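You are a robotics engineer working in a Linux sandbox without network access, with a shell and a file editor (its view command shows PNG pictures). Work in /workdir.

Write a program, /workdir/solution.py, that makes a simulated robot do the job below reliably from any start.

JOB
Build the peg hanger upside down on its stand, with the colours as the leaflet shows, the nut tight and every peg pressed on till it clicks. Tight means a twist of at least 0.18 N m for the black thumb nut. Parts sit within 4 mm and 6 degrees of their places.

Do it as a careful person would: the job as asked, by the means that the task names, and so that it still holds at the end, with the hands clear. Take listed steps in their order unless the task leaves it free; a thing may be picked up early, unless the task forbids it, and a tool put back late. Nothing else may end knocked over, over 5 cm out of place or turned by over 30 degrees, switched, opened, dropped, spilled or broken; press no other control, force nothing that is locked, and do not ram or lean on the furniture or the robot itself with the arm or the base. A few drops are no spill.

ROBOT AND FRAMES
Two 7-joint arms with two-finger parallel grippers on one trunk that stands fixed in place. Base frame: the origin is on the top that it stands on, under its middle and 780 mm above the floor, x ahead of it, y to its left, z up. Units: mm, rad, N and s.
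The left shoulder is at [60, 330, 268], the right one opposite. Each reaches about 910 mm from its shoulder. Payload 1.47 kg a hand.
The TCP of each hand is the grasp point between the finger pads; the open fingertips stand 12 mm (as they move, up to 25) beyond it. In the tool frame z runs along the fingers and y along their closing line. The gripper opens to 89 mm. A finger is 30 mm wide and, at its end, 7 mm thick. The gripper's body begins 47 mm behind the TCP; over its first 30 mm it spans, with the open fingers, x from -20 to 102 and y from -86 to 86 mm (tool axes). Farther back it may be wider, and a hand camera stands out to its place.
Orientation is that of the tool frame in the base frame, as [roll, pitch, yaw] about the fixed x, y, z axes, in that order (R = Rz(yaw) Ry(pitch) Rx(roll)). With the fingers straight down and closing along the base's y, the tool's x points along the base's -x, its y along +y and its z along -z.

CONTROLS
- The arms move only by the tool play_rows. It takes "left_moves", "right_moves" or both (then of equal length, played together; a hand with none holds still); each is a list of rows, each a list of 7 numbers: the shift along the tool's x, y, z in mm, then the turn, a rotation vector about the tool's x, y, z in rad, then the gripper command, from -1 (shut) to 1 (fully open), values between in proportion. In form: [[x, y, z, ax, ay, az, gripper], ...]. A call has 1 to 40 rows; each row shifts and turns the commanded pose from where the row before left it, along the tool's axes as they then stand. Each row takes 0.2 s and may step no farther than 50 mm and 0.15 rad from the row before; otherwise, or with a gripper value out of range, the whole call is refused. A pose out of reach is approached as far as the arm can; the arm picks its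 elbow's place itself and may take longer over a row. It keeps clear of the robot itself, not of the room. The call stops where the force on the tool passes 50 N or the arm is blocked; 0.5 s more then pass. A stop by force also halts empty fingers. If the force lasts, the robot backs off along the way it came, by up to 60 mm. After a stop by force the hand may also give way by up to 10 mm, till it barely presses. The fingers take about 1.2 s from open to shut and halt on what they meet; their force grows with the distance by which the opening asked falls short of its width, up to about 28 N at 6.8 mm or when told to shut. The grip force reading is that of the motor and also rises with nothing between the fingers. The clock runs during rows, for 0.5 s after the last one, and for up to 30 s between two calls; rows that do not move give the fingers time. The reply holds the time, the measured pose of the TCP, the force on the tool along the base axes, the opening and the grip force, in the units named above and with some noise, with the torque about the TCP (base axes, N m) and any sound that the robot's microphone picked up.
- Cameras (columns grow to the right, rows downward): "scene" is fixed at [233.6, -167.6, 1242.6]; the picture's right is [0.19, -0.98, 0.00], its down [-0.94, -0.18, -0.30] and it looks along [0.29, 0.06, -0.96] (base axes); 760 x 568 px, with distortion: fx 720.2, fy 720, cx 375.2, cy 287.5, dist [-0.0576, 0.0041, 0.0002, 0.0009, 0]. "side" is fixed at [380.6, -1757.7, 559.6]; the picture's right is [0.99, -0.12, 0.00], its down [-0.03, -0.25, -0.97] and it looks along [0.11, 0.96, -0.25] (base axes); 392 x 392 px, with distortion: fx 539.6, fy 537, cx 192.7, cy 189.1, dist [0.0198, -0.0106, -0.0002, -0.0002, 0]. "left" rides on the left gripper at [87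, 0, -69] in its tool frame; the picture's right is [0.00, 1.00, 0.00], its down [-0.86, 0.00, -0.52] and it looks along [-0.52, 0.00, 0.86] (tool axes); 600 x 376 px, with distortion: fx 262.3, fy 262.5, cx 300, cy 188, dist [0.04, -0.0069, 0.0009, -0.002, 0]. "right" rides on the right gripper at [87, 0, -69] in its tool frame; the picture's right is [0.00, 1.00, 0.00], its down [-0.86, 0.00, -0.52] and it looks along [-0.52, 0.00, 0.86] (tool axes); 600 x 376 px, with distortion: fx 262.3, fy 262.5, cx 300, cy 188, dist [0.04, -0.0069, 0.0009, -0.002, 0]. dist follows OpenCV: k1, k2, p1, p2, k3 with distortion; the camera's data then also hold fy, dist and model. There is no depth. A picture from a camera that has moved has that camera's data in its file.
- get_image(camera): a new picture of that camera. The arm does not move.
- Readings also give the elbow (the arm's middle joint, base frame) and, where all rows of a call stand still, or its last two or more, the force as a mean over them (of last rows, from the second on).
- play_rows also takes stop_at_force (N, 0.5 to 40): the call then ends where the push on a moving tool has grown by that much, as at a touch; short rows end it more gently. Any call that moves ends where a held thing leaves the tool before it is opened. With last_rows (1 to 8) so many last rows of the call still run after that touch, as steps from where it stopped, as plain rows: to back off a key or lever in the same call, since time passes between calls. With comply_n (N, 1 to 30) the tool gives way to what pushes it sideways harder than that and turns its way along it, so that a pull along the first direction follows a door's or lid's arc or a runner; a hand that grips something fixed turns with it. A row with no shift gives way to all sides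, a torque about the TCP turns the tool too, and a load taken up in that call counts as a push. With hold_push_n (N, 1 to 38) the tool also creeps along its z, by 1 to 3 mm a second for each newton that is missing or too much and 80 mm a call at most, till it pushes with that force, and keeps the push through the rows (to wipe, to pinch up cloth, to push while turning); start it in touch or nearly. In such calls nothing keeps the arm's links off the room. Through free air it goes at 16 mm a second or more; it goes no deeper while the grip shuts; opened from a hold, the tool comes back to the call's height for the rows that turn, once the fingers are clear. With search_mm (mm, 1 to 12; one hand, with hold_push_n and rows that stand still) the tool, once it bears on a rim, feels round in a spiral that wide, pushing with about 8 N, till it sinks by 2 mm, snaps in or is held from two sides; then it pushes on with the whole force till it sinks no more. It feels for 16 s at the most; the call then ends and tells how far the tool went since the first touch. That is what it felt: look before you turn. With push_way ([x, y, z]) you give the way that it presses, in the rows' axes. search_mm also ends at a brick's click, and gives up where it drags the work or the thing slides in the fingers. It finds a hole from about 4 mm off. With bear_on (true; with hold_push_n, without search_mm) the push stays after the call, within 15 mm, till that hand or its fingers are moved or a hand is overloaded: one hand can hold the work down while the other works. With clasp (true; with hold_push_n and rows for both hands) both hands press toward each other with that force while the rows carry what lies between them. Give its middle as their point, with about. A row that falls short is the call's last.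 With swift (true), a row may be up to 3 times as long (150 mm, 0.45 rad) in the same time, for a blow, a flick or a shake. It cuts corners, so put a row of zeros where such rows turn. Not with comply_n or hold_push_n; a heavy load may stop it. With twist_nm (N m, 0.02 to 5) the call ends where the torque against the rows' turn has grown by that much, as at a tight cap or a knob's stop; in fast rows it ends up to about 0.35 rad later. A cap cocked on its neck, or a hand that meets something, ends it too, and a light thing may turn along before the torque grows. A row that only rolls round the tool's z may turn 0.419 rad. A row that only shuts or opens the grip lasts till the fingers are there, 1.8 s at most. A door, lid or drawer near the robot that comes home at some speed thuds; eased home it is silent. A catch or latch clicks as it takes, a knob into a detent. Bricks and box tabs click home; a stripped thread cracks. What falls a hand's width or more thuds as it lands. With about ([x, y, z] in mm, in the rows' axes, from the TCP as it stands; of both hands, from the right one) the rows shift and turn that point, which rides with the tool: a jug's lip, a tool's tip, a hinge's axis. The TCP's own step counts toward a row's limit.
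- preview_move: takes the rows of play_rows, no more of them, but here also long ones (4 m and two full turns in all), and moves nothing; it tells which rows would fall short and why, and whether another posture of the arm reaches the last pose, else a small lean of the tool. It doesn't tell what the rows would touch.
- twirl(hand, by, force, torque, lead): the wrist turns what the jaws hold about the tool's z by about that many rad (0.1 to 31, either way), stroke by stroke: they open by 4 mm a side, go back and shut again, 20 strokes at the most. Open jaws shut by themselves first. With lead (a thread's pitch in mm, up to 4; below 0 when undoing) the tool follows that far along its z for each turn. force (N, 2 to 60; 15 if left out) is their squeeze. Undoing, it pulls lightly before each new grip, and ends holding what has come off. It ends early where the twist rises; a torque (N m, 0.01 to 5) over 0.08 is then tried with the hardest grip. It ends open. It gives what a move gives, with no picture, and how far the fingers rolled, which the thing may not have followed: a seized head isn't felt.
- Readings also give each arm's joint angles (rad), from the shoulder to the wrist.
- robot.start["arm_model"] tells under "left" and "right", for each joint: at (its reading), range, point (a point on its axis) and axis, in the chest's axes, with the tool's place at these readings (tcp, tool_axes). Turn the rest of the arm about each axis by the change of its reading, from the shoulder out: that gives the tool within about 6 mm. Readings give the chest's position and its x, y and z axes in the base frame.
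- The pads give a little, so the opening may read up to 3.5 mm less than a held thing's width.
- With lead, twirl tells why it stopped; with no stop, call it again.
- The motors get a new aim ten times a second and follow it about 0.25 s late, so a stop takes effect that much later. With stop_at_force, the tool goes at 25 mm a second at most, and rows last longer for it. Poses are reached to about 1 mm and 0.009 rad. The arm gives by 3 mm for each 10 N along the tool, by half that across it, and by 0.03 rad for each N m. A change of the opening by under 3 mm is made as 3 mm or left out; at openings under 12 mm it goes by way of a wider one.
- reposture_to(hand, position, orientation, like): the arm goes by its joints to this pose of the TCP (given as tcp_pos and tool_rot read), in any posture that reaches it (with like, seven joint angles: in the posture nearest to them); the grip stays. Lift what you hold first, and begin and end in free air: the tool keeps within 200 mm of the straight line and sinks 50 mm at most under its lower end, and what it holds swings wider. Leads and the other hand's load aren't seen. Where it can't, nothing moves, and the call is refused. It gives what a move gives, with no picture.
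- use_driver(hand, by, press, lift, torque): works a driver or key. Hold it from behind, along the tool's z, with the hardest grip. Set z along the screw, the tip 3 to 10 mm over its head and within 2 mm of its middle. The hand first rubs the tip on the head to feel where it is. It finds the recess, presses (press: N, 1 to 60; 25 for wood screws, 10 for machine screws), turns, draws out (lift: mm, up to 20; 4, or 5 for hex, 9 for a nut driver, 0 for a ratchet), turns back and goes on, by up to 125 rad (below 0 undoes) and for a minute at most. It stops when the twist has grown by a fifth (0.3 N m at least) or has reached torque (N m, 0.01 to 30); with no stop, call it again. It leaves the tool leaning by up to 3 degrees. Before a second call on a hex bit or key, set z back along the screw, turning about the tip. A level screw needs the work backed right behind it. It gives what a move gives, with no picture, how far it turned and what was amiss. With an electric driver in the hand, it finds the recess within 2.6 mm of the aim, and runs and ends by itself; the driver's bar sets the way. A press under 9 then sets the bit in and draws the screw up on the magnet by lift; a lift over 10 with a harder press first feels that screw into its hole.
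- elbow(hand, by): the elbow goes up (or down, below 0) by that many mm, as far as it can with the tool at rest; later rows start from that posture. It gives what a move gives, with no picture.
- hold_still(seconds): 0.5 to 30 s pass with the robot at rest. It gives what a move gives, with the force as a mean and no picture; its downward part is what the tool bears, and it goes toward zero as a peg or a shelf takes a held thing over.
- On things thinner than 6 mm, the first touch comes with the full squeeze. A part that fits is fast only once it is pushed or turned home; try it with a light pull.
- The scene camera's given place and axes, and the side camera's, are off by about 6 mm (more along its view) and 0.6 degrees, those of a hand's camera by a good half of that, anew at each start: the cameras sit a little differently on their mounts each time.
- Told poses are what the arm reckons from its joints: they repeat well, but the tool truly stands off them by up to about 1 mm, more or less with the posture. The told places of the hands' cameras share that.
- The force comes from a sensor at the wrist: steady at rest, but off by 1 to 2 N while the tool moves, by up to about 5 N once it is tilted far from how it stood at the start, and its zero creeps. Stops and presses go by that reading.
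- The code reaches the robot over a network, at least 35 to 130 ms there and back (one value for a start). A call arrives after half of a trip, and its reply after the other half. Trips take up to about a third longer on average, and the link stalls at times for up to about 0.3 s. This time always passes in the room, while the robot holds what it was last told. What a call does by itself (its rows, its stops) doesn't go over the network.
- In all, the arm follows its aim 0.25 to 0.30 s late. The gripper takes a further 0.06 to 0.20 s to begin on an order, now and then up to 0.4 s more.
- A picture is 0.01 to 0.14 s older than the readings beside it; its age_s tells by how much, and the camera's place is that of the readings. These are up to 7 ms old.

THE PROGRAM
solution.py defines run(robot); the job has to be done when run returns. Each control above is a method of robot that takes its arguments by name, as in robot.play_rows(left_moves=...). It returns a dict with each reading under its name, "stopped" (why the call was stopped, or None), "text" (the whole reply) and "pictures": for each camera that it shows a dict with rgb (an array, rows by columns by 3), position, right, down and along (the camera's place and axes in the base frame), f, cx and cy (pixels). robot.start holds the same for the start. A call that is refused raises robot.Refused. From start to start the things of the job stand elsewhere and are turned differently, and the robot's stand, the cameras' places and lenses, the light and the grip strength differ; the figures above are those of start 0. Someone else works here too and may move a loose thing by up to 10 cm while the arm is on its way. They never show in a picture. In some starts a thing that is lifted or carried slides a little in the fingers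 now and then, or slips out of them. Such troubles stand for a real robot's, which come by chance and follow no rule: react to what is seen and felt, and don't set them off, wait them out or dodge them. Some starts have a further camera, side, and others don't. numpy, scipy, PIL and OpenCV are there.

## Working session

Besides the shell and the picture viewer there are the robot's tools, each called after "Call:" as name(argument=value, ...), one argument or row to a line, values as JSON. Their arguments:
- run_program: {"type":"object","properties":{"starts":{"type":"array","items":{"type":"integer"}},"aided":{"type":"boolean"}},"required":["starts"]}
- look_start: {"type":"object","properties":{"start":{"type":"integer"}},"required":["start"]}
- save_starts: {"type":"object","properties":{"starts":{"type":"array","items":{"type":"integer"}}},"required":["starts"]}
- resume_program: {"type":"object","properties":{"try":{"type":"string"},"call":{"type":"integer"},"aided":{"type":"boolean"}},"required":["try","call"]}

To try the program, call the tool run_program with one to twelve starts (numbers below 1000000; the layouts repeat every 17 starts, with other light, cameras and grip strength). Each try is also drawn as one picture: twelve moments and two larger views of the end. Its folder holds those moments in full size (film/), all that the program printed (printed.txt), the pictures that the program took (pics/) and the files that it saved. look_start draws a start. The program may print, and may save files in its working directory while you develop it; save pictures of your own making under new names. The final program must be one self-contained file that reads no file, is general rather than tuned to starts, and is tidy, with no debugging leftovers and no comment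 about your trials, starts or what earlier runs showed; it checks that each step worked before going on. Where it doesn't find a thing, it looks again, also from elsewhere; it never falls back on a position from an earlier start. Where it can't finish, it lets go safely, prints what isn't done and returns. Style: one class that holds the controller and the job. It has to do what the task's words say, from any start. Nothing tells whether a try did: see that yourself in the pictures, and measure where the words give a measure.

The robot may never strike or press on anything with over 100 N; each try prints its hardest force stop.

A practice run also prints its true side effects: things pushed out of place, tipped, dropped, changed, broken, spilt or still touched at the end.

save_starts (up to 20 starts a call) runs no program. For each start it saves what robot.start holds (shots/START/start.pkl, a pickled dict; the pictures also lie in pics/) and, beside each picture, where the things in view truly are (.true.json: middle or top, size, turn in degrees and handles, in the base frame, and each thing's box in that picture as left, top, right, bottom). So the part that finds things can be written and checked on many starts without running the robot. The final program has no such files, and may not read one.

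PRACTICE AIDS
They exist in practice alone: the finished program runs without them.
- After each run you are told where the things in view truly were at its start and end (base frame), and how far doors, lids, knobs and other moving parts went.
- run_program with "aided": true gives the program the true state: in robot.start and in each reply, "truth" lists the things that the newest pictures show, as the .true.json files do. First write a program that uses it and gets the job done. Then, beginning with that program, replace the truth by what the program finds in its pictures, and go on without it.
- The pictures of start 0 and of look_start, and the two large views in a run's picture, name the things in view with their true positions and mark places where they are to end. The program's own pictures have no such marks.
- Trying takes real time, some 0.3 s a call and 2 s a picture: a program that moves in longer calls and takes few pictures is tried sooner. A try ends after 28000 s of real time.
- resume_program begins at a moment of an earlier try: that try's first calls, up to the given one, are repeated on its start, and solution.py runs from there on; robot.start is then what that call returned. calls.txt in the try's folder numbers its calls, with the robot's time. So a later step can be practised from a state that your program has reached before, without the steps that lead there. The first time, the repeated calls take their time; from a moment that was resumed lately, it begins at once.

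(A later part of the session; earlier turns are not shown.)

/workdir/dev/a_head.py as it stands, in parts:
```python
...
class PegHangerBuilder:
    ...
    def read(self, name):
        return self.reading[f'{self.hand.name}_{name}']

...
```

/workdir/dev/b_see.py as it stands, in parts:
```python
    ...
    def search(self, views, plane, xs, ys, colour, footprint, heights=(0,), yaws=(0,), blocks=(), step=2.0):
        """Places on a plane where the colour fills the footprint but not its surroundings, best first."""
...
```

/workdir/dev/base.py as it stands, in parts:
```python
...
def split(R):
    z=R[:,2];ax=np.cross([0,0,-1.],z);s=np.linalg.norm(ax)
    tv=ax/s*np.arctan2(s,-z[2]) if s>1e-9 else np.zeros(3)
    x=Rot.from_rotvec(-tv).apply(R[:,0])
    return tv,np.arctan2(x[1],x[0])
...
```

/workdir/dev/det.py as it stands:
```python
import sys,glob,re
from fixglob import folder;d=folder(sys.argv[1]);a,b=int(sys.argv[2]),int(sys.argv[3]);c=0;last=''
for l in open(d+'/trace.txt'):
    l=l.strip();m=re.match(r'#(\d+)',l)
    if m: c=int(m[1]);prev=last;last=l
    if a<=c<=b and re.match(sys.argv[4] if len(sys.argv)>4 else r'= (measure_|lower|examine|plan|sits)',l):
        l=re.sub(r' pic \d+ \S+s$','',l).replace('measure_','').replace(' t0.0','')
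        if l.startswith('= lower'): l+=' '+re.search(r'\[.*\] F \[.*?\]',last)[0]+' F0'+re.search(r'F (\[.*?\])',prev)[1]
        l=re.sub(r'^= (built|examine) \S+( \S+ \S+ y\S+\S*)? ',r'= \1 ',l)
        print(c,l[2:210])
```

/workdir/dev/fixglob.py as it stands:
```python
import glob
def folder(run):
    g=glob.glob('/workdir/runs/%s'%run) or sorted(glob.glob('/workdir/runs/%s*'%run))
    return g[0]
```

```bash
cd /workdir/dev; python sm.py 036_start306 | cut -c1-2500; grep -n "nut" /workdir/runs/036_start306/trace.txt | grep -v "^.*#" | cut -c1-230 | head -50
```

```text
== 036_start306 The peg hanger is built. / calls 615 pics 119 time 1428.5 cpu 74
~ ~ ~ at stand [-0.79  0.16  1.16] HUNT@55 PUT_ASIDE@72 L-0 PUT_ASIDE@94 L0 | arm@106: L-0 | arm@132: L-0 | arm@157: g(c34,p-10) nohub L-1 | arm@182: g(c34,p-10) L4 f5 | disc@208: L-0 | nut@233: PICKFAIL PICKFAIL PICKFAIL PICKFAIL HUNT@246 NG g(c130,pt70) PUT_ASIDE@261 SLID(0.27/0.58 d[0.1, -0.8, -1.3]) L2 NG PICKFAIL L-1 | straight@305: [-0.6 -0.1 0.5 -0.3] -[-0.7 0.4] T true-3 -2 -2 -3 h[0.0] | tighten@305: twistTrue | red@335: ~ L1 snap30 | yellow@368: L1 snap28 | yellow@399: L1 snap14 | yellow@428: L1 snap28 | yellow@460: L0 snap20 | blue@490: L1 snap23 | blue@520: L1 snap26 | blue@551: L1 snap15 | blue@581: L1 snap28 | straight@614: [-0.5 -0.4 0.2 -0.7] -[-1.8 0.3] T true-1 -1 0 -1 h[0.0] ~
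42: = find nut -> None  pic 12 2.0s
82: > hunt nut P(227.9 -297.4 8.4 y44.7 t0.0) call 55
86:  = find nut -> None nutP(320.5 -391.5 12.1 y-135.4 t42.5)s0.74 TRUE [319.0, -397.0, 13.0] y-111.0 t39 d[ 1.3 -2.1 -3.9] pic 21 0.6s
90:  = find nut -> None nutP(322.0 -393.4 8.2 y-135.3 t40.8)s0.80 TRUE [319.0, -397.0, 13.0] y-111.0 t39 d[-0.1 -0.5 -0.1] pic 22 1.4s
399:> mount nut call 233
400: > fetch nut [24] call 233
401:  > pick nutP(322.0 -393.4 8.2 y-135.3 t40.8)s0.80 [24] call 233
402:   = plan nutP(322.0 -393.4 8.2 y-135.3 t40.8)s0.80 -> grasp(c3 o42 T(-1.6 0.0 28.1 y-180.0 p5 r-0))  pic 53 0.2s
406:   = examine nut -> nutP(317.1 -398.1 -0.7 y-133.6 t0.0)s0.88 TRUE [318.0, -397.0, 13.0] y-109.0 t40 d[0.9 1.1 7.2] pic 54 0.1s
407:   = examine nut -> nutP(320.1 -394.1 6.6 y-134.6 t30.9)s0.87 TRUE [318.0, -397.0, 13.0] y-109.0 t40 d[-0.2 -0.2  0.8] pic 54 0.2s
409:  > pick nutP(320.1 -394.1 6.6 y-134.6 t30.9)s0.80 [24] call 236
410:   = plan nutP(320.1 -394.1 6.6 y-134.6 t30.9)s0.80 -> grasp(c13 o42 T(-4.1 -2.3 30.2 y-150.0 p17 r-0))  pic 54 0.3s
414:   = examine nut -> nutP(317.2 -398.3 -0.6 y-133.0 t0.0)s0.96 TRUE [318.0, -397.0, 13.0] y-109.0 t40 d[0.8 1.3 7.1] pic 55 0.1s
415:   = examine nut -> nutP(318.6 -394.4 5.4 y-133.8 t25.6)s0.84 TRUE [318.0, -397.0, 13.0] y-109.0 t40 d[ 0.5 -0.   1.8] pic 55 0.2s
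417:  > pick nutP(318.6 -394.4 5.4 y-133.8 t25.6)s0.80 [24] call 239
418:   = plan nutP(318.6 -394.4 5.4 y-133.8 t25.6)s0.80 -> grasp(c13 o42 T(-3.3 -3.3 30.2 y-135.0 p17 r0))  pic 55 0.3s
422:   = examine nut -> nutP(317.0 -398.4 -0.6 y-132.0 t0.0)s0.96 TRUE [318.0, -397.0, 13.0] y-109.0 t40 d[1.  1.4 7.1] pic 56 0.1s
423:   = examine nut -> nutP(317.0 -398.3 -0.6 y-130.5 t0.0)s0.92 TRUE [318.0, -397.0, 13.0] y-109.0 t40 d[1.  1.3 7.1] pic 56 0.2s
425:  > pick nutP(317.0 -398.3 -0.6 y-130.5 t0.0)s0.80 [24] call 242
430:   = plan nutP(317.0 -398.3 -0.6 y-130.5 t0.0)s0.80 -> grasp(c18 o42 T(5.1 -0.0 30.5 y180.0 p-20 r-0))  pic 56 0.5s
435:   = examine nut -> None  pic 57 0.1s
436:   = find nut -> None  pic 57 1.7s
438:  > hunt nut T(327.8 -384.7 90.8 y49.7 p-20 r0) call 246
441:   = find nut -> None  pic 58 1.4s
444:   = find nut -> None nutP(322.8 -392.2 13.4 y44.1 t90.0)s0.63 TRUE [318.0, -397.0, 13.0] y-109.0 t40 d[-0.2 -0.2 -0.4] pic 59 2.5s
446:  > pick nutP(322.8 -392.2 13.4 y44.1 t90.0)s0.63 [24] call 250
447:   = plan nutP(322.8 -392.2 13.4 y44.1 t90.0)s0.63 -> None  pic 59 0.4s
448:   = plan nutP(322.8 -392.2 13.4 y44.1 t90.0)s0.63 -> grasp(c130 o42 P(-17.5 0.0 14.0 y180.0 t70.0))  pic 59 0.1s
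453:   = examine nut -> nutP(321.4 -394.1 12.5 y-134.3 t51.5)s0.84 TRUE [318.0, -397.0, 13.0] y-109.0 t40 d[ 0.2  0.8 -3.5] pic 60 0.1s
454:   = examine nut -> nutP(323.2 -392.3 13.4 y45.7 t90.0)s0.64 TRUE [318.0, -397.0, 13.0] y-109.0 t40 d[-0.5 -0.2 -0.4] pic 60 0.2s
481:  = release -> nutP(368.9 -375.2 24.4 y-116.8 t90.1)s0.63  pic 62 0.0s
483: > fetch nut [24] call 273
484:  > pick nutP(368.9 -375.2 24.4 y-116.8 t90.1)s0.63 [24] call 273
485:   = plan nutP(368.9 -375.2 24.4 y-116.8 t90.1)s0.63 -> None  pic 62 1.7s
486:   = plan nutP(368.9 -375.2 24.4 y-116.8 t90.1)s0.63 -> grasp(c17 o42 T(-18.8 -0.0 3.5 y180.0 p-56 r0))  pic 62 0.0s
491:   = examine nut -> None  pic 63 0.0s
492:   = find nut -> None nutP(370.1 -380.0 8.3 y44.7 t0.0)s0.91 TRUE [369.0, -379.0, 16.0] y112.0 t0 d[-1.1  1.   1.2] pic 63 0.1s
496:   = find nut -> None nutP(370.4 -379.5 8.4 y44.7 t0.0)s0.86 TRUE [369.0, -379.0, 16.0] y112.0 t0 d[-1.4  0.5  1.1] pic 64 2.6s
498:  > pick nutP(370.4 -379.5 8.4 y44.7 t0.0)s0.86 [24] call 280
499:   = plan nutP(370.4 -379.5 8.4 y44.7 t0.0)s0.86 -> grasp(c5 o42 T(-2.9 0.0 29.1 y-180.0 p10 r-0))  pic 64 0.9s
504:   = examine nut -> nutP(369.8 -379.1 8.4 y44.7 t0.0)s1.06 TRUE [369.0, -379.0, 16.0] y112.0 t0 d[-0.8  0.1  1.1] pic 65 0.0s
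529: = release -> nutP(490.1 -36.9 115.7 y89.6 t0.0)s0.86  pic 67 0.0s
541:  = sits nutP(490.4 -37.5 116.7 y89.5 t0.0)s0.86 -> True fit(P(490.3 -37.5 116.0 y89.5 t0.2) 0.88 n74)TRUE [490.0, -38.0, 123.0] y157.0 t0 d[-0.4 -0.5 -0.2] pic 69 0.0s
550: = measure_built nutP(490.7 -37.2 116.6 y89.5 t0.0)s0.86 -> True fit(P(490.7 -37.2 116.6 y89.5 t0.0) 0.96 n44)TRUE [490.0, -38.0, 123.0] y157.0 t0 d[-0.7 -0.8 -0.1] pic 70 0.0s
559: = measure_built nutP(490.4 -37.0 113.9 y89.5 t0.0)s0.86 -> True fit(P(490.4 -37.0 113.9 y89.5 t0.0) 0.96 n44)TRUE [490.0, -38.0, 120.0] y135.0 t0 d[-0.4 -1.  -0.4] pic 71 0.0s
568: = measure_built nutP(490.2 -37.5 111.4 y89.5 t0.0)s0.86 -> True fit(P(490.2 -37.5 111.4 y89.5 t0.0) 0.96 n44)TRUE [489.0, -38.0, 118.0] y113.0 t0 d[-1.2 -0.5  0.1] pic 72 0.0s
589:  = sits nutP(489.9 -37.8 108.8 y43.2 t0.0)s0.86 -> True fit(P(489.9 -37.8 108.8 y43.2 t0.0) 0.95 n42)TRUE [490.0, -38.0, 115.0] y138.0 t0 d[ 0.1 -0.2 -0.3] pic 74 0.0s
618:  = measure_built nutP(489.9 -38.3 108.8 y43.2 t0.0)s0.86 -> True fit(P(489.9 -38.3 108.8 y43.2 t0.0) 0.95 n20)TRUE [490.0, -38.0, 115.0] y138.0 t0 d[ 0.1  0.3 -0.3] pic 77 0.0s
651:  = sits nutP(489.5 -38.2 108.8 y43.5 t0.0)s0.86 -> True fit(P(489.5 -38.2 108.8 y43.5 t0.0) 0.93 n28)TRUE [489.0, -38.0, 115.0] y139.0 t0 d[-0.5  0.2 -0.3] pic 79 0.0s
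709:  = sits nutP(490.0 -37.6 108.8 y43.2 t0.0)s0.86 -> True fit(P(490.0 -37.6 108.8 y43.2 t0.0) 0.94 n29)TRUE [490.0, -38.0, 115.0] y139.0 t0 d[-0.  -0.4 -0.3] pic 84 0.0s
```

```bash
cd /workdir/dev; cat rl.py; cat draw.py; cat n1.py; cat n2.py
```

```text
import pickle,glob,sys,numpy as np,cv2
np.set_printoptions(precision=2,suppress=True,linewidth=170)
def load(run):
    from fixglob import folder;d=folder(run);s,L,snaps=pickle.load(open(d+'/log.pkl','rb'));return s,[l for l in L if l[0]!='preview_move'],snaps
exec("".join(open("/workdir/dev/"+f).read() for f in ("a_head.py","b_see.py","c_move.py","d_job.py")))
from draw import crop,sheet
class Replay:
    def __init__(s,start): s.start=start
    def get_image(s,camera): return {'pictures':{camera:s.pic}}
    def preview_move(s,**k): return {'text':''}
class Run:
    def __init__(s,run):
        s.start,s.L,s.snaps=load(run);s.b=PegHangerBuilder(Replay(s.start))
        s.pics=[i for i,l in enumerate(s.L,1) if l[0]=='get_image']
    def state(s,call):
        s.b.__dict__.update(pickle.loads(s.snaps[max([k for k in s.snaps if k<=call] or [min(s.snaps)])]));return s.b
    def view(s,call):
        n,k,d=s.L[call-1];p=dict(d['pictures'][k['camera']]);p['rgb']=cv2.imdecode(p['rgb'],1);s.b.robot.pic=p
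        s.b.reading=next((l[2] for l in s.L[:call][::-1] if l[0]!='get_image'),s.start);s.b.hand=s.b.left if k['camera']=='left' else s.b.right;return s.b.take_view(k['camera']=='scene')
    def truth(s,call,name): return [t for t in s.L[call-1][2].get('truth',[]) if name in t['name']]
import cv2,numpy as np
def crop(b,v,pose,outlines,carry,size=45,zoom=4,at=None,blocks=()):
    c=b.project(v,carry(pose,[at if at is not None else np.vstack([s for s,_ in outlines]).mean(0)]))[0]
    M=np.float32([[zoom,0,(size-c[0])*zoom],[0,zoom,(size-c[1])*zoom]])
    im=cv2.warpAffine(np.uint8(np.clip(255*(v.rgb/255)**0.75,0,255)),M,(2*size*zoom,)*2,flags=cv2.INTER_CUBIC)
    for s,_ in outlines:
        l=b.outline(v,pose,s,blocks)
        if l:
            for p in l[1]: cv2.circle(im,tuple(int(round(x)) for x in M@[*p,1]),1,(255,0,255),-1)
    return im
def sheet(name,ims,n):
    ims=ims+[0*ims[0]]*(-len(ims)%n)
    cv2.imwrite('/workdir/pics/'+name,np.vstack([np.hstack(ims[i:i+n]) for i in range(0,len(ims),n)])[...,::-1])
from rl import *
R=Run('036_start306');b=R.state(233)
ims=[]
nut=[p for p in b.loose if p.name=='nut'][0]
for c in [p for p in R.pics if p<62 or 233<p<260][1:]:
    v=R.view(c)
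    if b.in_sight(v,carry(nut.pose,[6*Z]))[0]:
        d=apart(v.pose,nut.pose);z=max(int(round(d/55)),2)
        im=crop(b,v,nut.pose,PARTS['nut'].fine,carry,size=130//z,zoom=z);ims.append(cv2.resize(im,(260,260)));print(c,round(d))
sheet('c10_c.png',ims,4)
from rl import *
R=Run('031_start115');b=R.state(186);b.mirages=[];b.failed_poses=[]
nut=[p for p in b.loose if p.name=='nut'][0]
v=R.view(189)
ob=b.obstacles(but=nut)
r=b.align([v],PARTS['nut'].rough,nut.pose,(6,6,6,.2,.2,0),(10,7,5,3),ob);print(r.support,r.pose[:3,3])
p=b.settle('nut',r.pose,[v],ob);print(p.score,p.pose[:3,3],np.degrees(np.arccos(p.pose[2,2])))
for c in (189,193,199,203,207):
    b.loose=[p for p in b.loose if p.name!='nut'];b.find('nut',[R.view(c)]);print(c,[(p.pose[:3,3].round(),round(p.score,2)) for p in b.loose if p.name=='nut'])
```

```bash
cd /workdir/runs; grep -h "= examine nut" 0[23]*/trace.txt | python -c "
import sys,re,collections
c=collections.Counter()
for l in sys.stdin:
    m=re.search(r' t(\S+)\)s(\S+) TRUE .* t(\d+) d',l)
    if m: c[(float(m[1])>5,int(m[3])>5 and int(m[3])<175)]+=1
    if m and float(m[1])>5 and int(m[3])<=5: print(l[:200].strip())
print(c)"; cd /workdir/dev;  python sm.py 036_start307 | cut -c1-1500; python det.py 036_start307 52 140 '(= (examine|plan|find|lower|release|grip_c)|> (pick|put|hunt|slide))' | cut -c1-220
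```

```text
Counter({(False, False): 62, (True, True): 12, (False, True): 8})
== 036_start307 The arm part slipped out of the fingers. / The peg hanger is built. / calls 635 pics 119 time 1454.2 cpu 65
~ ~ ~ at stand [-0.82  0.37  0.9 ] | arm@52: PUT_ASIDE@62 L0 PUT_ASIDE@85 L0 EASE STOP[#109  the held thing left the tool; the commanded ] PICKFAIL HUNT@110 nohub L-1 | arm@143: L7 f6 | arm@171: g(c38,p10) L-1 | arm@196: NG NG ~ NG g(c144,pt90) PUT_ASIDE@207 L-5 HUNT@219 ~ EASE L-0 | disc@253: L21 f22 | nut@278: L6 f7 | straight@304: [-1. 0.8 1. -0.2] -[0.4 0.3] [-0.8 0.7 0. -0.2] -[ 0.9 -0.1] T true-3 -2 -2 -3 h[1.0] | tighten@317: twistTrue | red@347: ~ L1 snap14 | yellow@376: L1 snap25 | yellow@406: L1 snap28 | yellow@438: L1 snap18 | yellow@467: L1 snap17 | blue@496: L2 snap25 | blue@526: L1 snap32 | blue@558: L1 snap23 | blue@590: L1 snap19 | straight@620: [-2.4 0.6 0.5 0.1] -[0. 0.1] [-0.2 0.4 0.4 -0. ] -[0.3 0.2] T true0 0 0 0 h[0.0] ~
52 pick armP(268.1 -313.4 8.2 y-45.0)s1.02 [seatP(492.1 42.4 89.3 y89.6)] call 52
52 plan armP(268.1 -313.4 8.2 y-45.0)s1.02 -> grasp(c14 o28 T(-16.3 0.0 31.3 y180.0 p28 r0)) 
54 examine -> armP(268.1 -313.8 8.7 y-45.0)s1.03 TRUE [267.0, -314.0, 19.0] y-45.0 t0 d[-1.1 -0.2  0.3]
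59 grip_confirmed -> True fit(T(-29.0 -0.3 20.4 y-179.9 p-28 r0) 0.91 n74)
62 put_aside call 62
71 lower P(221.6 -219.5 8.8 y-45.3) -> 0.07  [210.7, -208.9, 40.0] F [-0.1, -2.3, -0.2] F0[-0.1, -2.2, -0.6]
74 release -> armP(221.7 -219.8 8.9 y-45.1 t0.3)s1.02 
74 pick armP(221.7 -219.8 8.9 y-45.1 t0.3)s1.02 [seatP(492.1 42.4 89.3 y89.6)] call 74
74 plan armP(221.7 -219.8 8.9 y-45.1 t0.3)s1.02 -> grasp(c14 o28 T(-16.2 -0.0 31.3 y180.0 p28 r0)) 
77 examine -> armP(222.7 -219.4 8.7 y-45.1)s1.03 TRUE [222.0, -219.0, 19.0] y-45.0 t0 d[-0.7  0.4  0.3]
82 grip_confirmed -> True fit(T(-29.6 -0.4 20.2 y-179.9 p-27 r0) 0.95 n80)
85 put_aside call 85
94 lower P(221.6 -219.5 8.8 y-45.3) -> 0.23  [210.2, -207.1, 40.0] F [0.0, -2.2, -0.1] F0[-0.1, -2.1, -0.6]
97 release -> armP(221.7 -218.8 9.1 y-45.4 t0.1)s1.02 
97 pick armP(221.7 -218.8 9.1 y-45.4 t0.1)s1.02 [seatP(492.1 42.4 89.3 y89.6)] call 97
97 plan armP(221.7 -218.8 9.1 y-45.4 t0.1)s1.02 -> grasp(c14 o28 T(-16.2 0.0 31.3 y-180.0 p28 r0)) 
100 examine -> armP(222.2 -218.2 8.7 y-45.5)s1.03 TRUE [221.0, -218.0, 19.0] y-45.0 t0 d[-1.2  0.2  0.3]
105 grip_confirmed -> True fit(T(-29.5 -0.4 21.2 y-179.9 p-27 r0) 0.96 n80)
110 hunt arm T(282.4 -191.5 149.6 y134.5 p19 r0) call 110
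112 find arm -> None armP(529.7 -148.5 8.7 y-80.5)s1.02 TRUE [529.0, -149.0, 19.0] y-80.0 t0 d[-0.7 -0.5  0.3] armP(340.4 -126.2 8.9 y52.3)s0.99 TRUE [339.0, -127.0, 19.0] y52.0 t0 d[-1.4 -0.8  0.1] armP(362.4 -2
114 find arm -> None armP(362.5 -255.2 8.8 y44.8)s1.02 TRUE [361.0, -255.0, 19.0] y45.0 t0 d[-1.5  0.2  0.2] armP(529.7 -148.5 8.7 y-80.5)s1.02 TRUE [529.0, -149.0, 19.0] y-80.0 t0 d[-0.7 -0.5  0.3] armP(340.4 -1
114 pick armP(362.5 -255.2 8.8 y44.8)s1.02 [seatP(492.1 42.4 89.3 y89.6)] call 115
114 plan armP(362.5 -255.2 8.8 y44.8)s1.02 -> grasp(c21 o28 T(-4.0 0.0 27.2 y0.0 p0 r0)) 
118 examine -> armP(362.1 -255.2 8.7 y45.0)s1.04 TRUE [361.0, -255.0, 19.0] y45.0 t0 d[-1.1  0.2  0.3]
123 grip_confirmed -> True fit(T(3.0 -0.1 25.4 y0.1 p-1 r-0) 0.93 n138)
134 lower P(492.1 42.4 89.3 y89.6) -> -0.80  [492.3, 38.9, 115.2] F [0.1, -0.2, 0.6] F0[0.2, 0.0, -0.1]
138 release -> armP(494.2 42.7 88.7 y87.7 t0.3)s1.02 
```

```bash
cd /workdir/runs; awk '/#58 /,/#64 /' 036_start307/trace.txt | cut -c1-260;  awk '/#104 /,/#110 /' 036_start307/trace.txt | cut -c1-260
```

```text
     #58 play_ t147 r [257.5, -302.6, 39.9] F [0.1, -2.1, -0.3] w 27.9 j 2.3 0.2 -2.4 2.9 0.5 0.9 -2.9 
     #59 play_ t149 r [257.5, -302.6, 39.8] F [-0.1, -2.1, -0.4] w 14.1 j 2.3 0.2 -2.4 2.9 0.5 0.9 -2.9 
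   = grip_confirmed -> True fit(T(-29.0 -0.3 20.4 y-179.9 p-28 r0) 0.91 n74) pic 22 0.0s
     #61 play_ t150 r [257.1, -302.3, 52.0] F [0.0, -2.1, -1.0] w 14.1 j 2.4 0.3 -2.5 2.9 0.6 1.0 -2.9 
     #62 play_ t152 r [274.7, -319.6, 98.7] F [-0.2, -2.1, -0.9] w 14.1 j 2.3 0.4 -2.5 2.8 0.5 1.2 -2.9 
  < pick -> True  pic 22 0.3s
 < fetch -> None  pic 22 1.2s
 > insert [seatP(492.1 42.4 89.3 y89.6 t0.0)] call 62
    preview:  row 7 (row 7: the arm would meet the robot's body; short by 47.0 mm and 0.384 rad; another posture of the arm reaches the
 < insert -> None  pic 22 0.0s
 > put_aside call 62
    #63 play_ t155 r [211.5, -208.1, 149.5] F [-0.1, -2.4, -0.8] w 14.1 j 2.7 0.9 -2.5 2.9 0.8 1.6 -2.7 
    #64 elbow t156 r [211.9, -208.3, 149.3] F [-0.1, -2.1, -0.8] w 14.1 j 3.0 0.8 -2.8 2.9 0.6 1.4 -2.5 right hand out of reach, approached as far as the arm can: row 1
     #104 play_ t222 r [210.7, -207.2, 41.3] F [0.1, -2.0, -0.7] w 28.8 j 2.7 0.5 -2.4 3.0 0.9 1.0 -2.8 
     #105 play_ t224 r [211.0, -207.3, 40.9] F [-0.1, -2.0, -0.6] w 14.1 j 2.7 0.4 -2.4 3.0 0.9 1.0 -2.8 
   = grip_confirmed -> True fit(T(-29.5 -0.4 21.2 y-179.9 p-27 r0) 0.96 n80) pic 28 0.0s
     #107 play_ t225 r [211.3, -207.2, 52.3] F [-0.1, -1.8, -0.9] w 14.1 j 2.8 0.5 -2.4 3.0 0.9 1.1 -2.8 
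     #108 play_ t227 r [229.1, -225.2, 99.7] F [-0.2, -2.1, -1.1] w 14.1 j 2.7 0.6 -2.5 2.9 0.7 1.3 -2.7 
   > ease_arm call 108
      #109 play_ t229 r [282.5, -191.4, 149.9] F [0.1, -1.4, -0.3] w 0.0 j 2.6 0.7 -2.4 2.7 0.7 1.3 -2.6 stopped in row 5 (right hand): the held thing left the tool; the commanded pose is now the measured one
      #110 elbow t230 r [282.4, -191.5, 149.6] F [0.0, -1.4, -0.6] w 0.0 j 3.0 0.6 -2.7 2.7 0.6 1.2 -2.4 right hand out of reach, approached as far as the arm can: row 1
```

```bash
cd /workdir/runs; awk '/#198 /,/#222 /' 036_start307/trace.txt | cut -c1-260; awk '/#253 /,/#275 /' 036_start307/trace.txt | cut -c1-260
```

```text
     #198 play_ t433 l [236.9, -249.1, 150.8] F [0.6, -0.4, 0.5] w 26.0 j 1.0 0.6 0.4 1.5 -0.2 1.1 0.6 
     #199 play_ t436 l [238.5, -249.3, 108.0] F [0.5, -0.4, 0.7] w 26.0 j 1.0 0.6 0.4 1.6 -0.2 1.0 0.6 
   = travel T(238.6 -249.6 108.0 y-49.0 p-0 r-0) -> True  pic 45 0.0s
   = examine arm -> armP(231.1 -232.4 15.7 y-49.1 t90.0)s0.91 TRUE [223.0, -240.0, 16.0] y-49.0 t90 d[-0.5 -1.1  0.3] pic 46 0.1s
     #201 play_ t437 l [237.6, -249.2, 99.8] F [0.4, -0.3, 0.7] w 26.0 j 1.0 0.6 0.4 1.6 -0.3 1.0 0.6 
     #202 play_ t440 l [236.5, -248.6, 61.7] F [0.4, -0.4, 0.4] w 26.0 j 1.0 0.7 0.3 1.6 -0.3 0.9 0.6 
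     #203 play_ t442 l [236.5, -249.1, 44.0] F [0.4, -0.4, 0.6] w 26.0 j 1.0 0.7 0.3 1.6 -0.3 0.9 0.6 
     #204 play_ t443 l [236.8, -248.8, 45.0] F [0.5, -0.3, 0.5] w 12.0 j 1.0 0.7 0.3 1.6 -0.3 0.9 0.6 
   = grip_confirmed -> True fit(P(-17.6 -5.5 29.5 y0.1 t90.0) 0.88 n87) pic 47 0.0s
     #206 play_ t445 l [236.3, -249.5, 56.6] F [0.6, -0.5, 0.2] w 12.0 j 1.0 0.7 0.3 1.6 -0.3 0.9 0.6 
     #207 play_ t447 l [236.7, -249.4, 109.6] F [0.4, -0.4, 0.5] w 12.0 j 1.0 0.6 0.4 1.6 -0.2 1.0 0.6 
  < pick -> True  pic 47 0.4s
 < fetch -> None  pic 47 0.4s
 > insert [seatP(571.4 -37.4 89.3 y0.0 t0.0)] call 207
 < insert -> None  pic 47 0.0s
 > put_aside call 207
    #208 play_ t450 l [268.8, -236.9, 151.3] F [0.2, -0.2, 0.5] w 12.0 j 0.3 0.6 0.8 1.9 0.6 0.8 -0.3 
    #209 elbow t452 l [269.2, -237.3, 151.2] F [0.1, -0.1, 0.6] w 12.0 j 0.6 0.5 0.4 1.8 0.9 0.9 -0.4 left hand out of reach, approached as far as the arm can: row 1
    #210 play_ t454 l [269.3, -236.7, 106.3] F [0.0, -0.2, 0.7] w 12.0 j 0.6 0.6 0.4 1.8 0.9 0.8 -0.5 
  = travel T(269.9 -237.5 105.7 y-45.4 p-0 r-50) -> True  pic 47 0.0s
  = measure_grip . -> None 0.69 n68 0.68 n66 slid [-1.4  0.2  2.6] now P(245.5 -237.5 82.5 y-45.6 t40.0)TRUE [241.0, -243.0, 91.0] y-46.0 t40 d[ 0.1 -1.   0.8] pic 48 0.0s
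    #212 play_ t457 l [268.6, -237.8, 56.1] F [-0.1, -0.2, 0.6] w 12.0 j 0.6 0.7 0.4 1.8 1.0 0.8 -0.6 
    #213 play_ t459 l [269.2, -236.7, 49.0] F [-0.1, -0.2, 0.6] w 12.0 j 0.6 0.7 0.4 1.8 0.9 0.8 -0.6 
    #214 play_ t460 l [269.7, -237.8, 46.7] F [0.1, -0.3, 0.6] w 12.0 j 0.6 0.7 0.4 1.8 1.0 0.8 -0.6 
    #215 play_ t461 l [268.7, -236.9, 42.5] F [0.4, -0.3, 0.6] w 12.0 j 0.6 0.7 0.4 1.8 1.0 0.8 -0.6 
    #216 play_ t464 l [269.5, -237.7, 36.9] F [0.1, -0.6, 2.1] w 12.0 j 0.6 0.7 0.4 1.8 1.0 0.8 -0.6 stopped in row 8 (left hand): touch
  = lower P(245.4 -238.2 17.8 y-45.3 t40.0) -> -4.66  pic 48 0.0s
    #217 play_ t466 l [269.5, -237.7, 37.3] F [-0.4, -0.8, 3.1] w 17.6 j 0.6 0.7 0.4 1.8 1.0 0.8 -0.6 
    #218 play_ t468 l [280.2, -226.2, 51.2] F [0.0, -0.5, 0.7] w 18.1 j 0.6 0.7 0.4 1.8 0.9 0.8 -0.6 
    #219 play_ t470 l [291.4, -215.9, 104.9] F [0.2, -0.1, 0.7] w 18.1 j 0.6 0.6 0.4 1.8 0.9 0.9 -0.5 
 < put_aside -> None  pic 48 0.8s
 > fetch arm [seatP(571.4 -37.4 89.3 y0.0 t0.0)] call 219
  > hunt arm T(292.1 -216.1 104.0 y-45.2 p0 r-50) call 219
   > park call 219
      #220 play_ t475 l [539.2, 401.5, 407.4] F [0.8, -0.6, 0.9] w 88.8 j 0.0 0.1 -0.2 1.5 0.0 1.6 -0.0 
    = travel T(540.0 400.0 407.9 y8.3 p0 r-0) -> True  pic 48 0.0s
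   < park -> None  pic 48 0.0s
     #221 play_ t481 r [316.5, -267.3, 184.1] F [0.1, -2.0, -0.4] w 88.8 j 0.7 -0.7 -0.7 2.7 -0.1 1.2 -1.8 
     #222 elbow t482 r [316.9, -267.4, 184.1] F [-0.1, -1.8, -0.7] w 88.8 j 0.3 -0.6 -0.3 2.7 0.2 1.2 -2.1 right hand out of reach, approached as far as the arm can: row 1
```

```bash
cd /workdir/runs; awk '/#44 /,/#57 /' 036_start307/trace.txt | grep -v "find" | cut -c1-200; echo; awk '/#110 /,/#126 /' 036_start307/trace.txt | grep "#" | cut -c1-200; python - <<'E'
import glob,re
for d in sorted(glob.glob('03[0-9]_*')+glob.glob('02[5-9]_*')):
    try: L=open(d+'/trace.txt').read().split('\n')
    except: continue
    o=[];body=0
    for l in L:
        m=re.search(r'#(\d+) .* ([lr]) \[.* j (\S+) (\S+) (\S+) ',l)
        if m and abs(float(m[3]))>2.0: o.append((int(m[1]),m[2],float(m[3])))
        body+='preview' in l
    if o: print(d,len(o),o[0],o[-1],max(abs(x[2]) for x in o),'previews short',body)
E
```

```text
   #44 play_ t112 l [401.5, -25.3, 143.6] F [0.3, -0.3, 0.2] w 88.8 j 0.7 0.2 0.2 2.1 -0.0 0.9 0.1 
 = travel T(400.9 -25.2 143.9 y-40.4 p0 r-0) -> True  pic 17 0.0s
   #46 play_ t115 l [438.5, 8.4, 190.0] F [-0.2, -0.6, 0.1] w 88.8 j 0.6 -0.1 0.1 2.4 0.0 0.5 -0.0 
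   #47 play_ t116 l [438.3, 9.1, 190.0] F [-0.5, -0.4, 0.1] w 88.8 j 0.6 -0.1 0.1 2.5 0.1 0.2 -0.1 
 = travel T(438.3 8.6 190.0 y-40.4 p30 r-0) -> True  pic 18 0.0s
   #49 play_ t120 l [472.9, -43.7, 184.8] F [0.1, -0.1, 0.1] w 88.8 j 0.7 0.3 0.1 1.8 -0.0 1.1 1.6 
   #50 play_ t123 l [472.4, -42.7, 143.6] F [0.3, -0.4, 0.2] w 88.8 j 0.7 0.4 0.1 1.8 -0.0 1.0 1.6 
 = travel T(472.5 -43.1 143.9 y49.6 p0 r-0) -> True  pic 19 0.0s
 = measure_hub [8] -> True fit(P(490.7 -37.2 90.2 y89.7 t0.0) 0.83 n634) fit(P(490.8 -37.3 90.2 y89.6 t0.0) 0.79 n1122) pic 20 0.2s
 = calibrate [8] -> True  pic 20 0.9s
 > park call 51
    #52 play_ t128 l [539.3, 401.3, 408.0] F [0.3, -0.6, 0.1] w 88.8 j 0.1 0.1 -0.2 1.4 0.0 1.6 -0.0 
  = travel T(540.0 400.0 407.9 y8.3 p0 r-0) -> True  pic 20 0.0s
 < park -> None  pic 20 0.0s
  offset [ 0.84 -0.08 -0.9 ] [ 0.    0.   -0.03] at stand [-0.82  0.37  0.9 ] mount [ 1.67 -3.66  3.21] [0.09 0.19 0.39]
< match_hands -> None  pic 20 1.3s
> clear_round_stand call 52
< clear_round_stand -> None  pic 20 2.3s
> mount arm call 52
 > fetch arm [seatP(492.1 42.4 89.3 y89.6 t0.0)] call 52
  > pick armP(268.1 -313.4 8.2 y-45.0 t0.0)s1.02 [seatP(492.1 42.4 89.3 y89.6 t0.0)] call 52
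   = plan armP(268.1 -313.4 8.2 y-45.0 t0.0)s1.02 -> grasp(c14 o28 T(-16.3 0.0 31.3 y180.0 p28 r0))  pic 20 0.1s
     #53 play_ t138 r [278.8, -324.0, 149.4] F [-0.1, -2.2, -0.6] w 27.9 j 2.3 0.5 -2.6 2.7 0.4 1.4 -2.9 
     #54 play_ t141 r [277.9, -323.1, 96.8] F [-0.2, -2.1, -0.4] w 27.9 j 2.3 0.4 -2.5 2.7 0.5 1.2 -2.9 
   = travel T(278.2 -323.4 96.9 y135.0 p28 r0) -> True  pic 20 0.0s
   = examine arm -> armP(268.1 -313.8 8.7 y-45.0 t0.0)s1.03 TRUE [267.0, -314.0, 19.0] y-45.0 t0 d[-1.1 -0.2  0.3] pic 21 0.1s
     #56 play_ t142 r [274.6, -320.6, 88.7] F [0.1, -2.3, -0.4] w 27.9 j 2.3 0.4 -2.5 2.8 0.5 1.2 -2.9 
     #57 play_ t145 r [261.4, -308.7, 56.1] F [-0.1, -2.1, -0.3] w 27.9 j 2.3 0.3 -2.5 2.8 0.5 1.0 -2.9 

      #110 elbow t230 r [282.4, -191.5, 149.6] F [0.0, -1.4, -0.6] w 0.0 j 3.0 0.6 -2.7 2.7 0.6 1.2 -2.4 right hand out of reach, approached as far as the arm can: row 1
     #111 play_ t233 r [312.9, -240.0, 183.9] F [0.0, -1.4, -0.6] w 88.8 j 2.6 0.6 -2.6 2.6 0.6 1.4 -2.5 
     #112 elbow t234 r [312.9, -240.0, 183.9] F [0.0, -1.5, -0.6] w 88.8 j 3.0 0.6 -2.9 2.7 0.4 1.2 -2.3 right hand out of reach, approached as far as the arm can: row 1
     #114 play_ t241 r [218.5, -313.0, 183.9] F [0.0, -1.6, -0.4] w 88.8 j 2.5 1.0 -2.9 2.9 0.4 1.6 -2.6 
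     #116 play_ t255 r [359.2, -257.5, 149.3] F [0.1, 0.1, 0.0] w 27.5 j 2.2 1.0 -2.0 2.6 0.9 1.3 -1.3 
     #117 elbow t256 r [359.2, -257.9, 150.0] F [0.1, -0.1, 0.0] w 27.5 j 2.8 0.5 -2.6 2.7 0.3 0.9 -0.8 right hand out of reach, approached as far as the arm can: row 1
     #118 play_ t259 r [359.5, -257.5, 100.7] F [0.1, 0.1, 0.2] w 27.5 j 2.7 0.4 -2.4 2.8 0.4 0.7 -0.9 
     #120 play_ t261 r [360.0, -258.5, 91.3] F [0.5, 0.0, 0.2] w 27.5 j 2.6 0.4 -2.3 2.8 0.5 0.7 -0.9 
     #121 play_ t263 r [359.2, -258.0, 53.7] F [0.0, 0.1, 0.1] w 27.5 j 2.5 0.3 -2.2 2.8 0.4 0.5 -0.8 
     #122 play_ t265 r [358.8, -257.7, 35.4] F [0.2, 0.1, 0.2] w 27.5 j 2.5 0.2 -2.2 2.8 0.3 0.4 -0.8 
     #123 play_ t266 r [358.8, -257.7, 35.4] F [0.0, 0.0, 0.2] w 14.1 j 2.5 0.2 -2.1 2.8 0.3 0.4 -0.8 
     #125 play_ t268 r [359.4, -258.1, 47.5] F [-0.1, 0.0, -0.3] w 14.1 j 2.5 0.2 -2.2 2.8 0.4 0.5 -0.8 
     #126 play_ t270 r [359.2, -257.7, 100.3] F [0.1, 0.1, -0.4] w 14.1 j 2.6 0.5 -2.3 2.8 0.5 0.8 -0.9 
025_start12 20 (54, 'r', 2.2) (76, 'r', 3.0) 3.1 previews short 0
025_start13 94 (3, 'r', -2.1) (338, 'r', -2.6) 3.1 previews short 0
025_start15 39 (55, 'r', 2.2) (103, 'r', 2.7) 3.0 previews short 0
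025_start16 36 (55, 'r', 2.1) (97, 'r', 2.1) 3.1 previews short 0
025_start9 3 (234, 'r', -2.2) (249, 'r', -2.5) 2.5 previews short 8
026_start12 19 (54, 'r', 2.2) (75, 'r', 3.0) 3.1 previews short 2
026_start13 116 (3, 'r', -2.1) (323, 'r', -2.7) 3.1 previews short 0
026_start15 89 (55, 'r', 2.2) (572, 'r', -2.6) 3.1 previews short 103
026_start16 36 (55, 'r', 2.1) (451, 'r', 2.1) 3.1 previews short 2
026_start9 5 (207, 'r', -2.1) (284, 'r', -2.5) 2.5 previews short 1
027_start102 61 (52, 'r', 2.3) (290, 'r', 2.8) 3.1 previews short 0
027_start104 11 (183, 'r', -2.6) (253, 'r', -2.5) 2.6 previews short 0
027_start105 25 (205, 'r', 2.5) (243, 'r', 2.1) 3.0 previews short 4
027_start106 11 (3, 'r', -2.1) (35, 'r', -2.3) 2.6 previews short 0
027_start107 9 (53, 'r', 2.3) (63, 'r', 2.6) 2.7 previews short 0
027_start108 5 (243, 'r', -2.2) (258, 'r', -2.5) 2.5 previews short 0
027_start111 4 (191, 'r', -2.1) (238, 'r', -2.4) 2.4 previews short 0
031_start103 66 (76, 'r', -2.1) (278, 'r', -2.4) 2.4 previews short 0
031_start109 2 (262, 'r', -2.1) (277, 'r', -2.4) 2.4 previews short 0
031_start112 11 (57, 'r', 2.1) (270, 'r', -2.5) 2.5 previews short 0
031_start113 16 (195, 'r', -2.2) (270, 'r', -2.5) 2.5 previews short 0
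031_start115 12 (54, 'r', 2.1) (217, 'r', -2.4) 2.7 previews short 0
031_start116 9 (55, 'r', 2.2) (65, 'r', 2.4) 2.5 previews short 0
031_start226 12 (220, 'r', -2.2) (280, 'r', -2.4) 2.5 previews short 0
031_start242 7 (57, 'r', 2.3) (65, 'r', 2.5) 2.6 previews short 0
031_start254 18 (55, 'r', 2.1) (76, 'r', 2.6) 3.0 previews short 0
031_start258 53 (259, 'r', -2.1) (470, 'r', -2.3) 3.1 previews short 0
035_start115 19 (187, 'r', -2.7) (267, 'r', -2.5) 2.7 previews short 0
036_start116 119 (56, 'r', 2.2) (516, 'r', -2.5) 3.1 previews short 2
036_start306 49 (96, 'r', -2.1) (218, 'r', -2.1) 2.4 previews short 4
036_start307 96 (53, 'r', 2.3) (166, 'r', 2.7) 3.0 previews short 2
036_start308 12 (204, 'r', -2.6) (303, 'r', -2.4) 2.8 previews short 0
036_start311 9 (55, 'r', 2.3) (65, 'r', 2.6) 2.8 previews short 0
036_start312 9 (146, 'r', 2.2) (154, 'r', 2.2) 2.3 previews short 0
036_start314 9 (56, 'r', 2.5) (66, 'r', 2.6) 2.6 previews short 0
036_start315 6 (196, 'r', -2.1) (269, 'r', -2.5) 2.5 previews short 0
036_start316 33 (82, 'r', -2.2) (242, 'r', -2.4) 2.6 previews short 0
036_start317 3 (201, 'r', -2.1) (238, 'r', -2.4) 2.4 previews short 0
```

```bash
cd /workdir/runs; awk '/#126 /,/#172 /' 036_start307/trace.txt | grep "#" | cut -c1-200 | awk '{print $1,$2,$4,$5,$6,$7,$15,$16,$17,$18,$19,$20,$21}' | awk 'NR%2==1'; grep -B3 "preview" 036_start116/trace.txt 036_start306/trace.txt | cut -c1-250; grep "preview" 026_start15/trace.txt | cut -c1-170 | sed 's/[0-9.]\+/N/g' | sort | uniq -c | sort -rn | head
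```

```text
#126 play_ r [359.2, -257.7, 100.3] 2.6 0.5 -2.3 2.8 0.5 0.8 -0.9
#128 elbow r [493.3, 37.4, 193.8] 3.0 -0.6 -2.1 1.6 -0.6 1.2 -0.5
#131 play_ r [491.9, 38.1, 132.7] 3.0 -0.7 -2.1 1.7 -0.7 1.1 -0.4
#133 play_ r [491.9, 38.4, 126.6] 3.0 -0.8 -2.0 1.7 -0.8 1.1 -0.4
#135 play_ r [494.2, 38.6, 115.4] 3.0 -0.8 -2.0 1.7 -0.8 1.1 -0.4
#137 play_ r [494.2, 38.2, 135.5] 3.0 -0.8 -2.0 1.7 -0.7 1.2 -0.4
#139 play_ r [504.0, -57.5, 219.2] 2.7 -0.3 -2.1 1.8 -0.3 1.1 1.8
#142 elbow r [478.5, -17.6, 219.8] 2.8 -0.3 -2.1 1.8 -0.3 1.2 -1.3
#145 elbow r [343.2, -122.8, 149.2] 3.0 0.2 -2.4 2.4 0.1 1.0 2.8
#148 play_ r [341.7, -124.4, 93.0] 2.8 0.1 -2.2 2.5 0.0 0.9 2.8
#150 play_ r [336.3, -131.6, 38.4] 2.8 -0.1 -2.2 2.6 -0.2 0.7 3.1
#153 play_ r [336.3, -132.1, 50.3] 2.8 -0.1 -2.1 2.6 -0.2 0.7 3.0
#155 play_ r [408.3, -37.2, 197.0] 2.7 0.2 -2.0 2.3 0.1 0.8 0.6
#158 play_ r [418.0, -37.0, 135.8] 2.5 -0.1 -1.8 2.3 -0.4 0.7 1.0
#160 play_ r [418.6, -36.0, 129.2] 2.6 -0.2 -1.9 2.3 -0.4 0.7 1.1
#162 play_ r [416.0, -36.5, 119.6] 2.6 -0.2 -1.9 2.4 -0.5 0.6 1.2
#164 play_ r [416.2, -36.5, 119.6] 2.6 -0.2 -1.9 2.4 -0.5 0.6 1.2
#166 play_ r [404.4, -35.7, 192.8] 2.7 0.3 -2.0 2.3 0.2 0.8 0.7
#168 elbow r [504.4, -56.7, 219.1] 1.3 0.3 -0.9 1.8 0.2 1.1 1.4
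#172 play_ r [538.6, -207.3, 149.3] 0.7 0.2 -0.6 2.1 0.4 0.9 -1.8
036_start116/trace.txt-  < pick -> True  pic 27 0.3s
036_start116/trace.txt- < fetch -> None  pic 27 0.9s
036_start116/trace.txt- > insert [seatP(410.2 -38.7 89.4 y179.8 t0.0)] call 94
036_start116/trace.txt:    preview:  row 5 (row 5: the arm would meet the robot's body; short by 49.0 mm and 0.279 rad; another posture of the arm reaches the
036_start116/trace.txt- < insert -> None  pic 27 0.0s
036_start116/trace.txt- > put_aside call 94
036_start116/trace.txt:    preview:  row 4, 5, 6, 7, 8, 9, 10, 11 (row 4: the arm would meet the robot's body; short by 8.0 mm and 0.262 rad; another posture 
--
036_start306/trace.txt-   = examine nut -> nutP(317.0 -398.3 -0.6 y-130.5 t0.0)s0.92 TRUE [318.0, -397.0, 13.0] y-109.0 t40 d[1.  1.3 7.1] pic 56 0.2s
036_start306/trace.txt-  < pick -> False  pic 56 0.6s
036_start306/trace.txt-  > pick nutP(317.0 -398.3 -0.6 y-130.5 t0.0)s0.80 [24] call 242
036_start306/trace.txt:     preview:  row 4, 5, 6, 7, 8, 9, 10, 11 (row 4: the arm would meet the robot's body; short by 3.0 mm and 0.175 rad; another posture 
036_start306/trace.txt:     preview:  row 4, 5, 6, 7, 8, 9, 10, 11 (row 4: the arm would meet the robot's body; short by 5.0 mm and 0.244 rad; another posture 
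036_start306/trace.txt:     preview:  row 4, 5, 6, 7, 8, 9, 10, 11 (row 4: the arm would meet the robot's body; short by 7.0 mm and 0.314 rad; another posture 
036_start306/trace.txt:     preview:  row 4, 5, 6, 7, 8, 9, 10, 11 (row 4: the arm would meet the robot's body; short by 3.0 mm and 0.175 rad; another posture 
     51      preview:  row N, N, N, N, N, N, N (row N: the arm would meet the robot's body; short by N mm and N rad; another posture of 
     15      preview:  row N, N, N, N, N, N, N (row N: the arm would meet the robot's body; short by N mm and N rad; another posture of t
     12      preview:  row N, N, N, N, N, N (row N: the arm would meet the robot's body; short by N mm and N rad; another posture of the
     12      preview:  row N, N, N, N (row N: joint N, N at its end (N is at the shoulder); short by N mm and N rad; another posture of 
     12      preview:  row N, N (row N: joint N, N at its end (N is at the shoulder); short by N mm and N rad; another posture of the arm 
      1      preview:  row N (row N: joint N, N at its end (N is at the shoulder); short by N mm and N rad; another posture of the arm re
```

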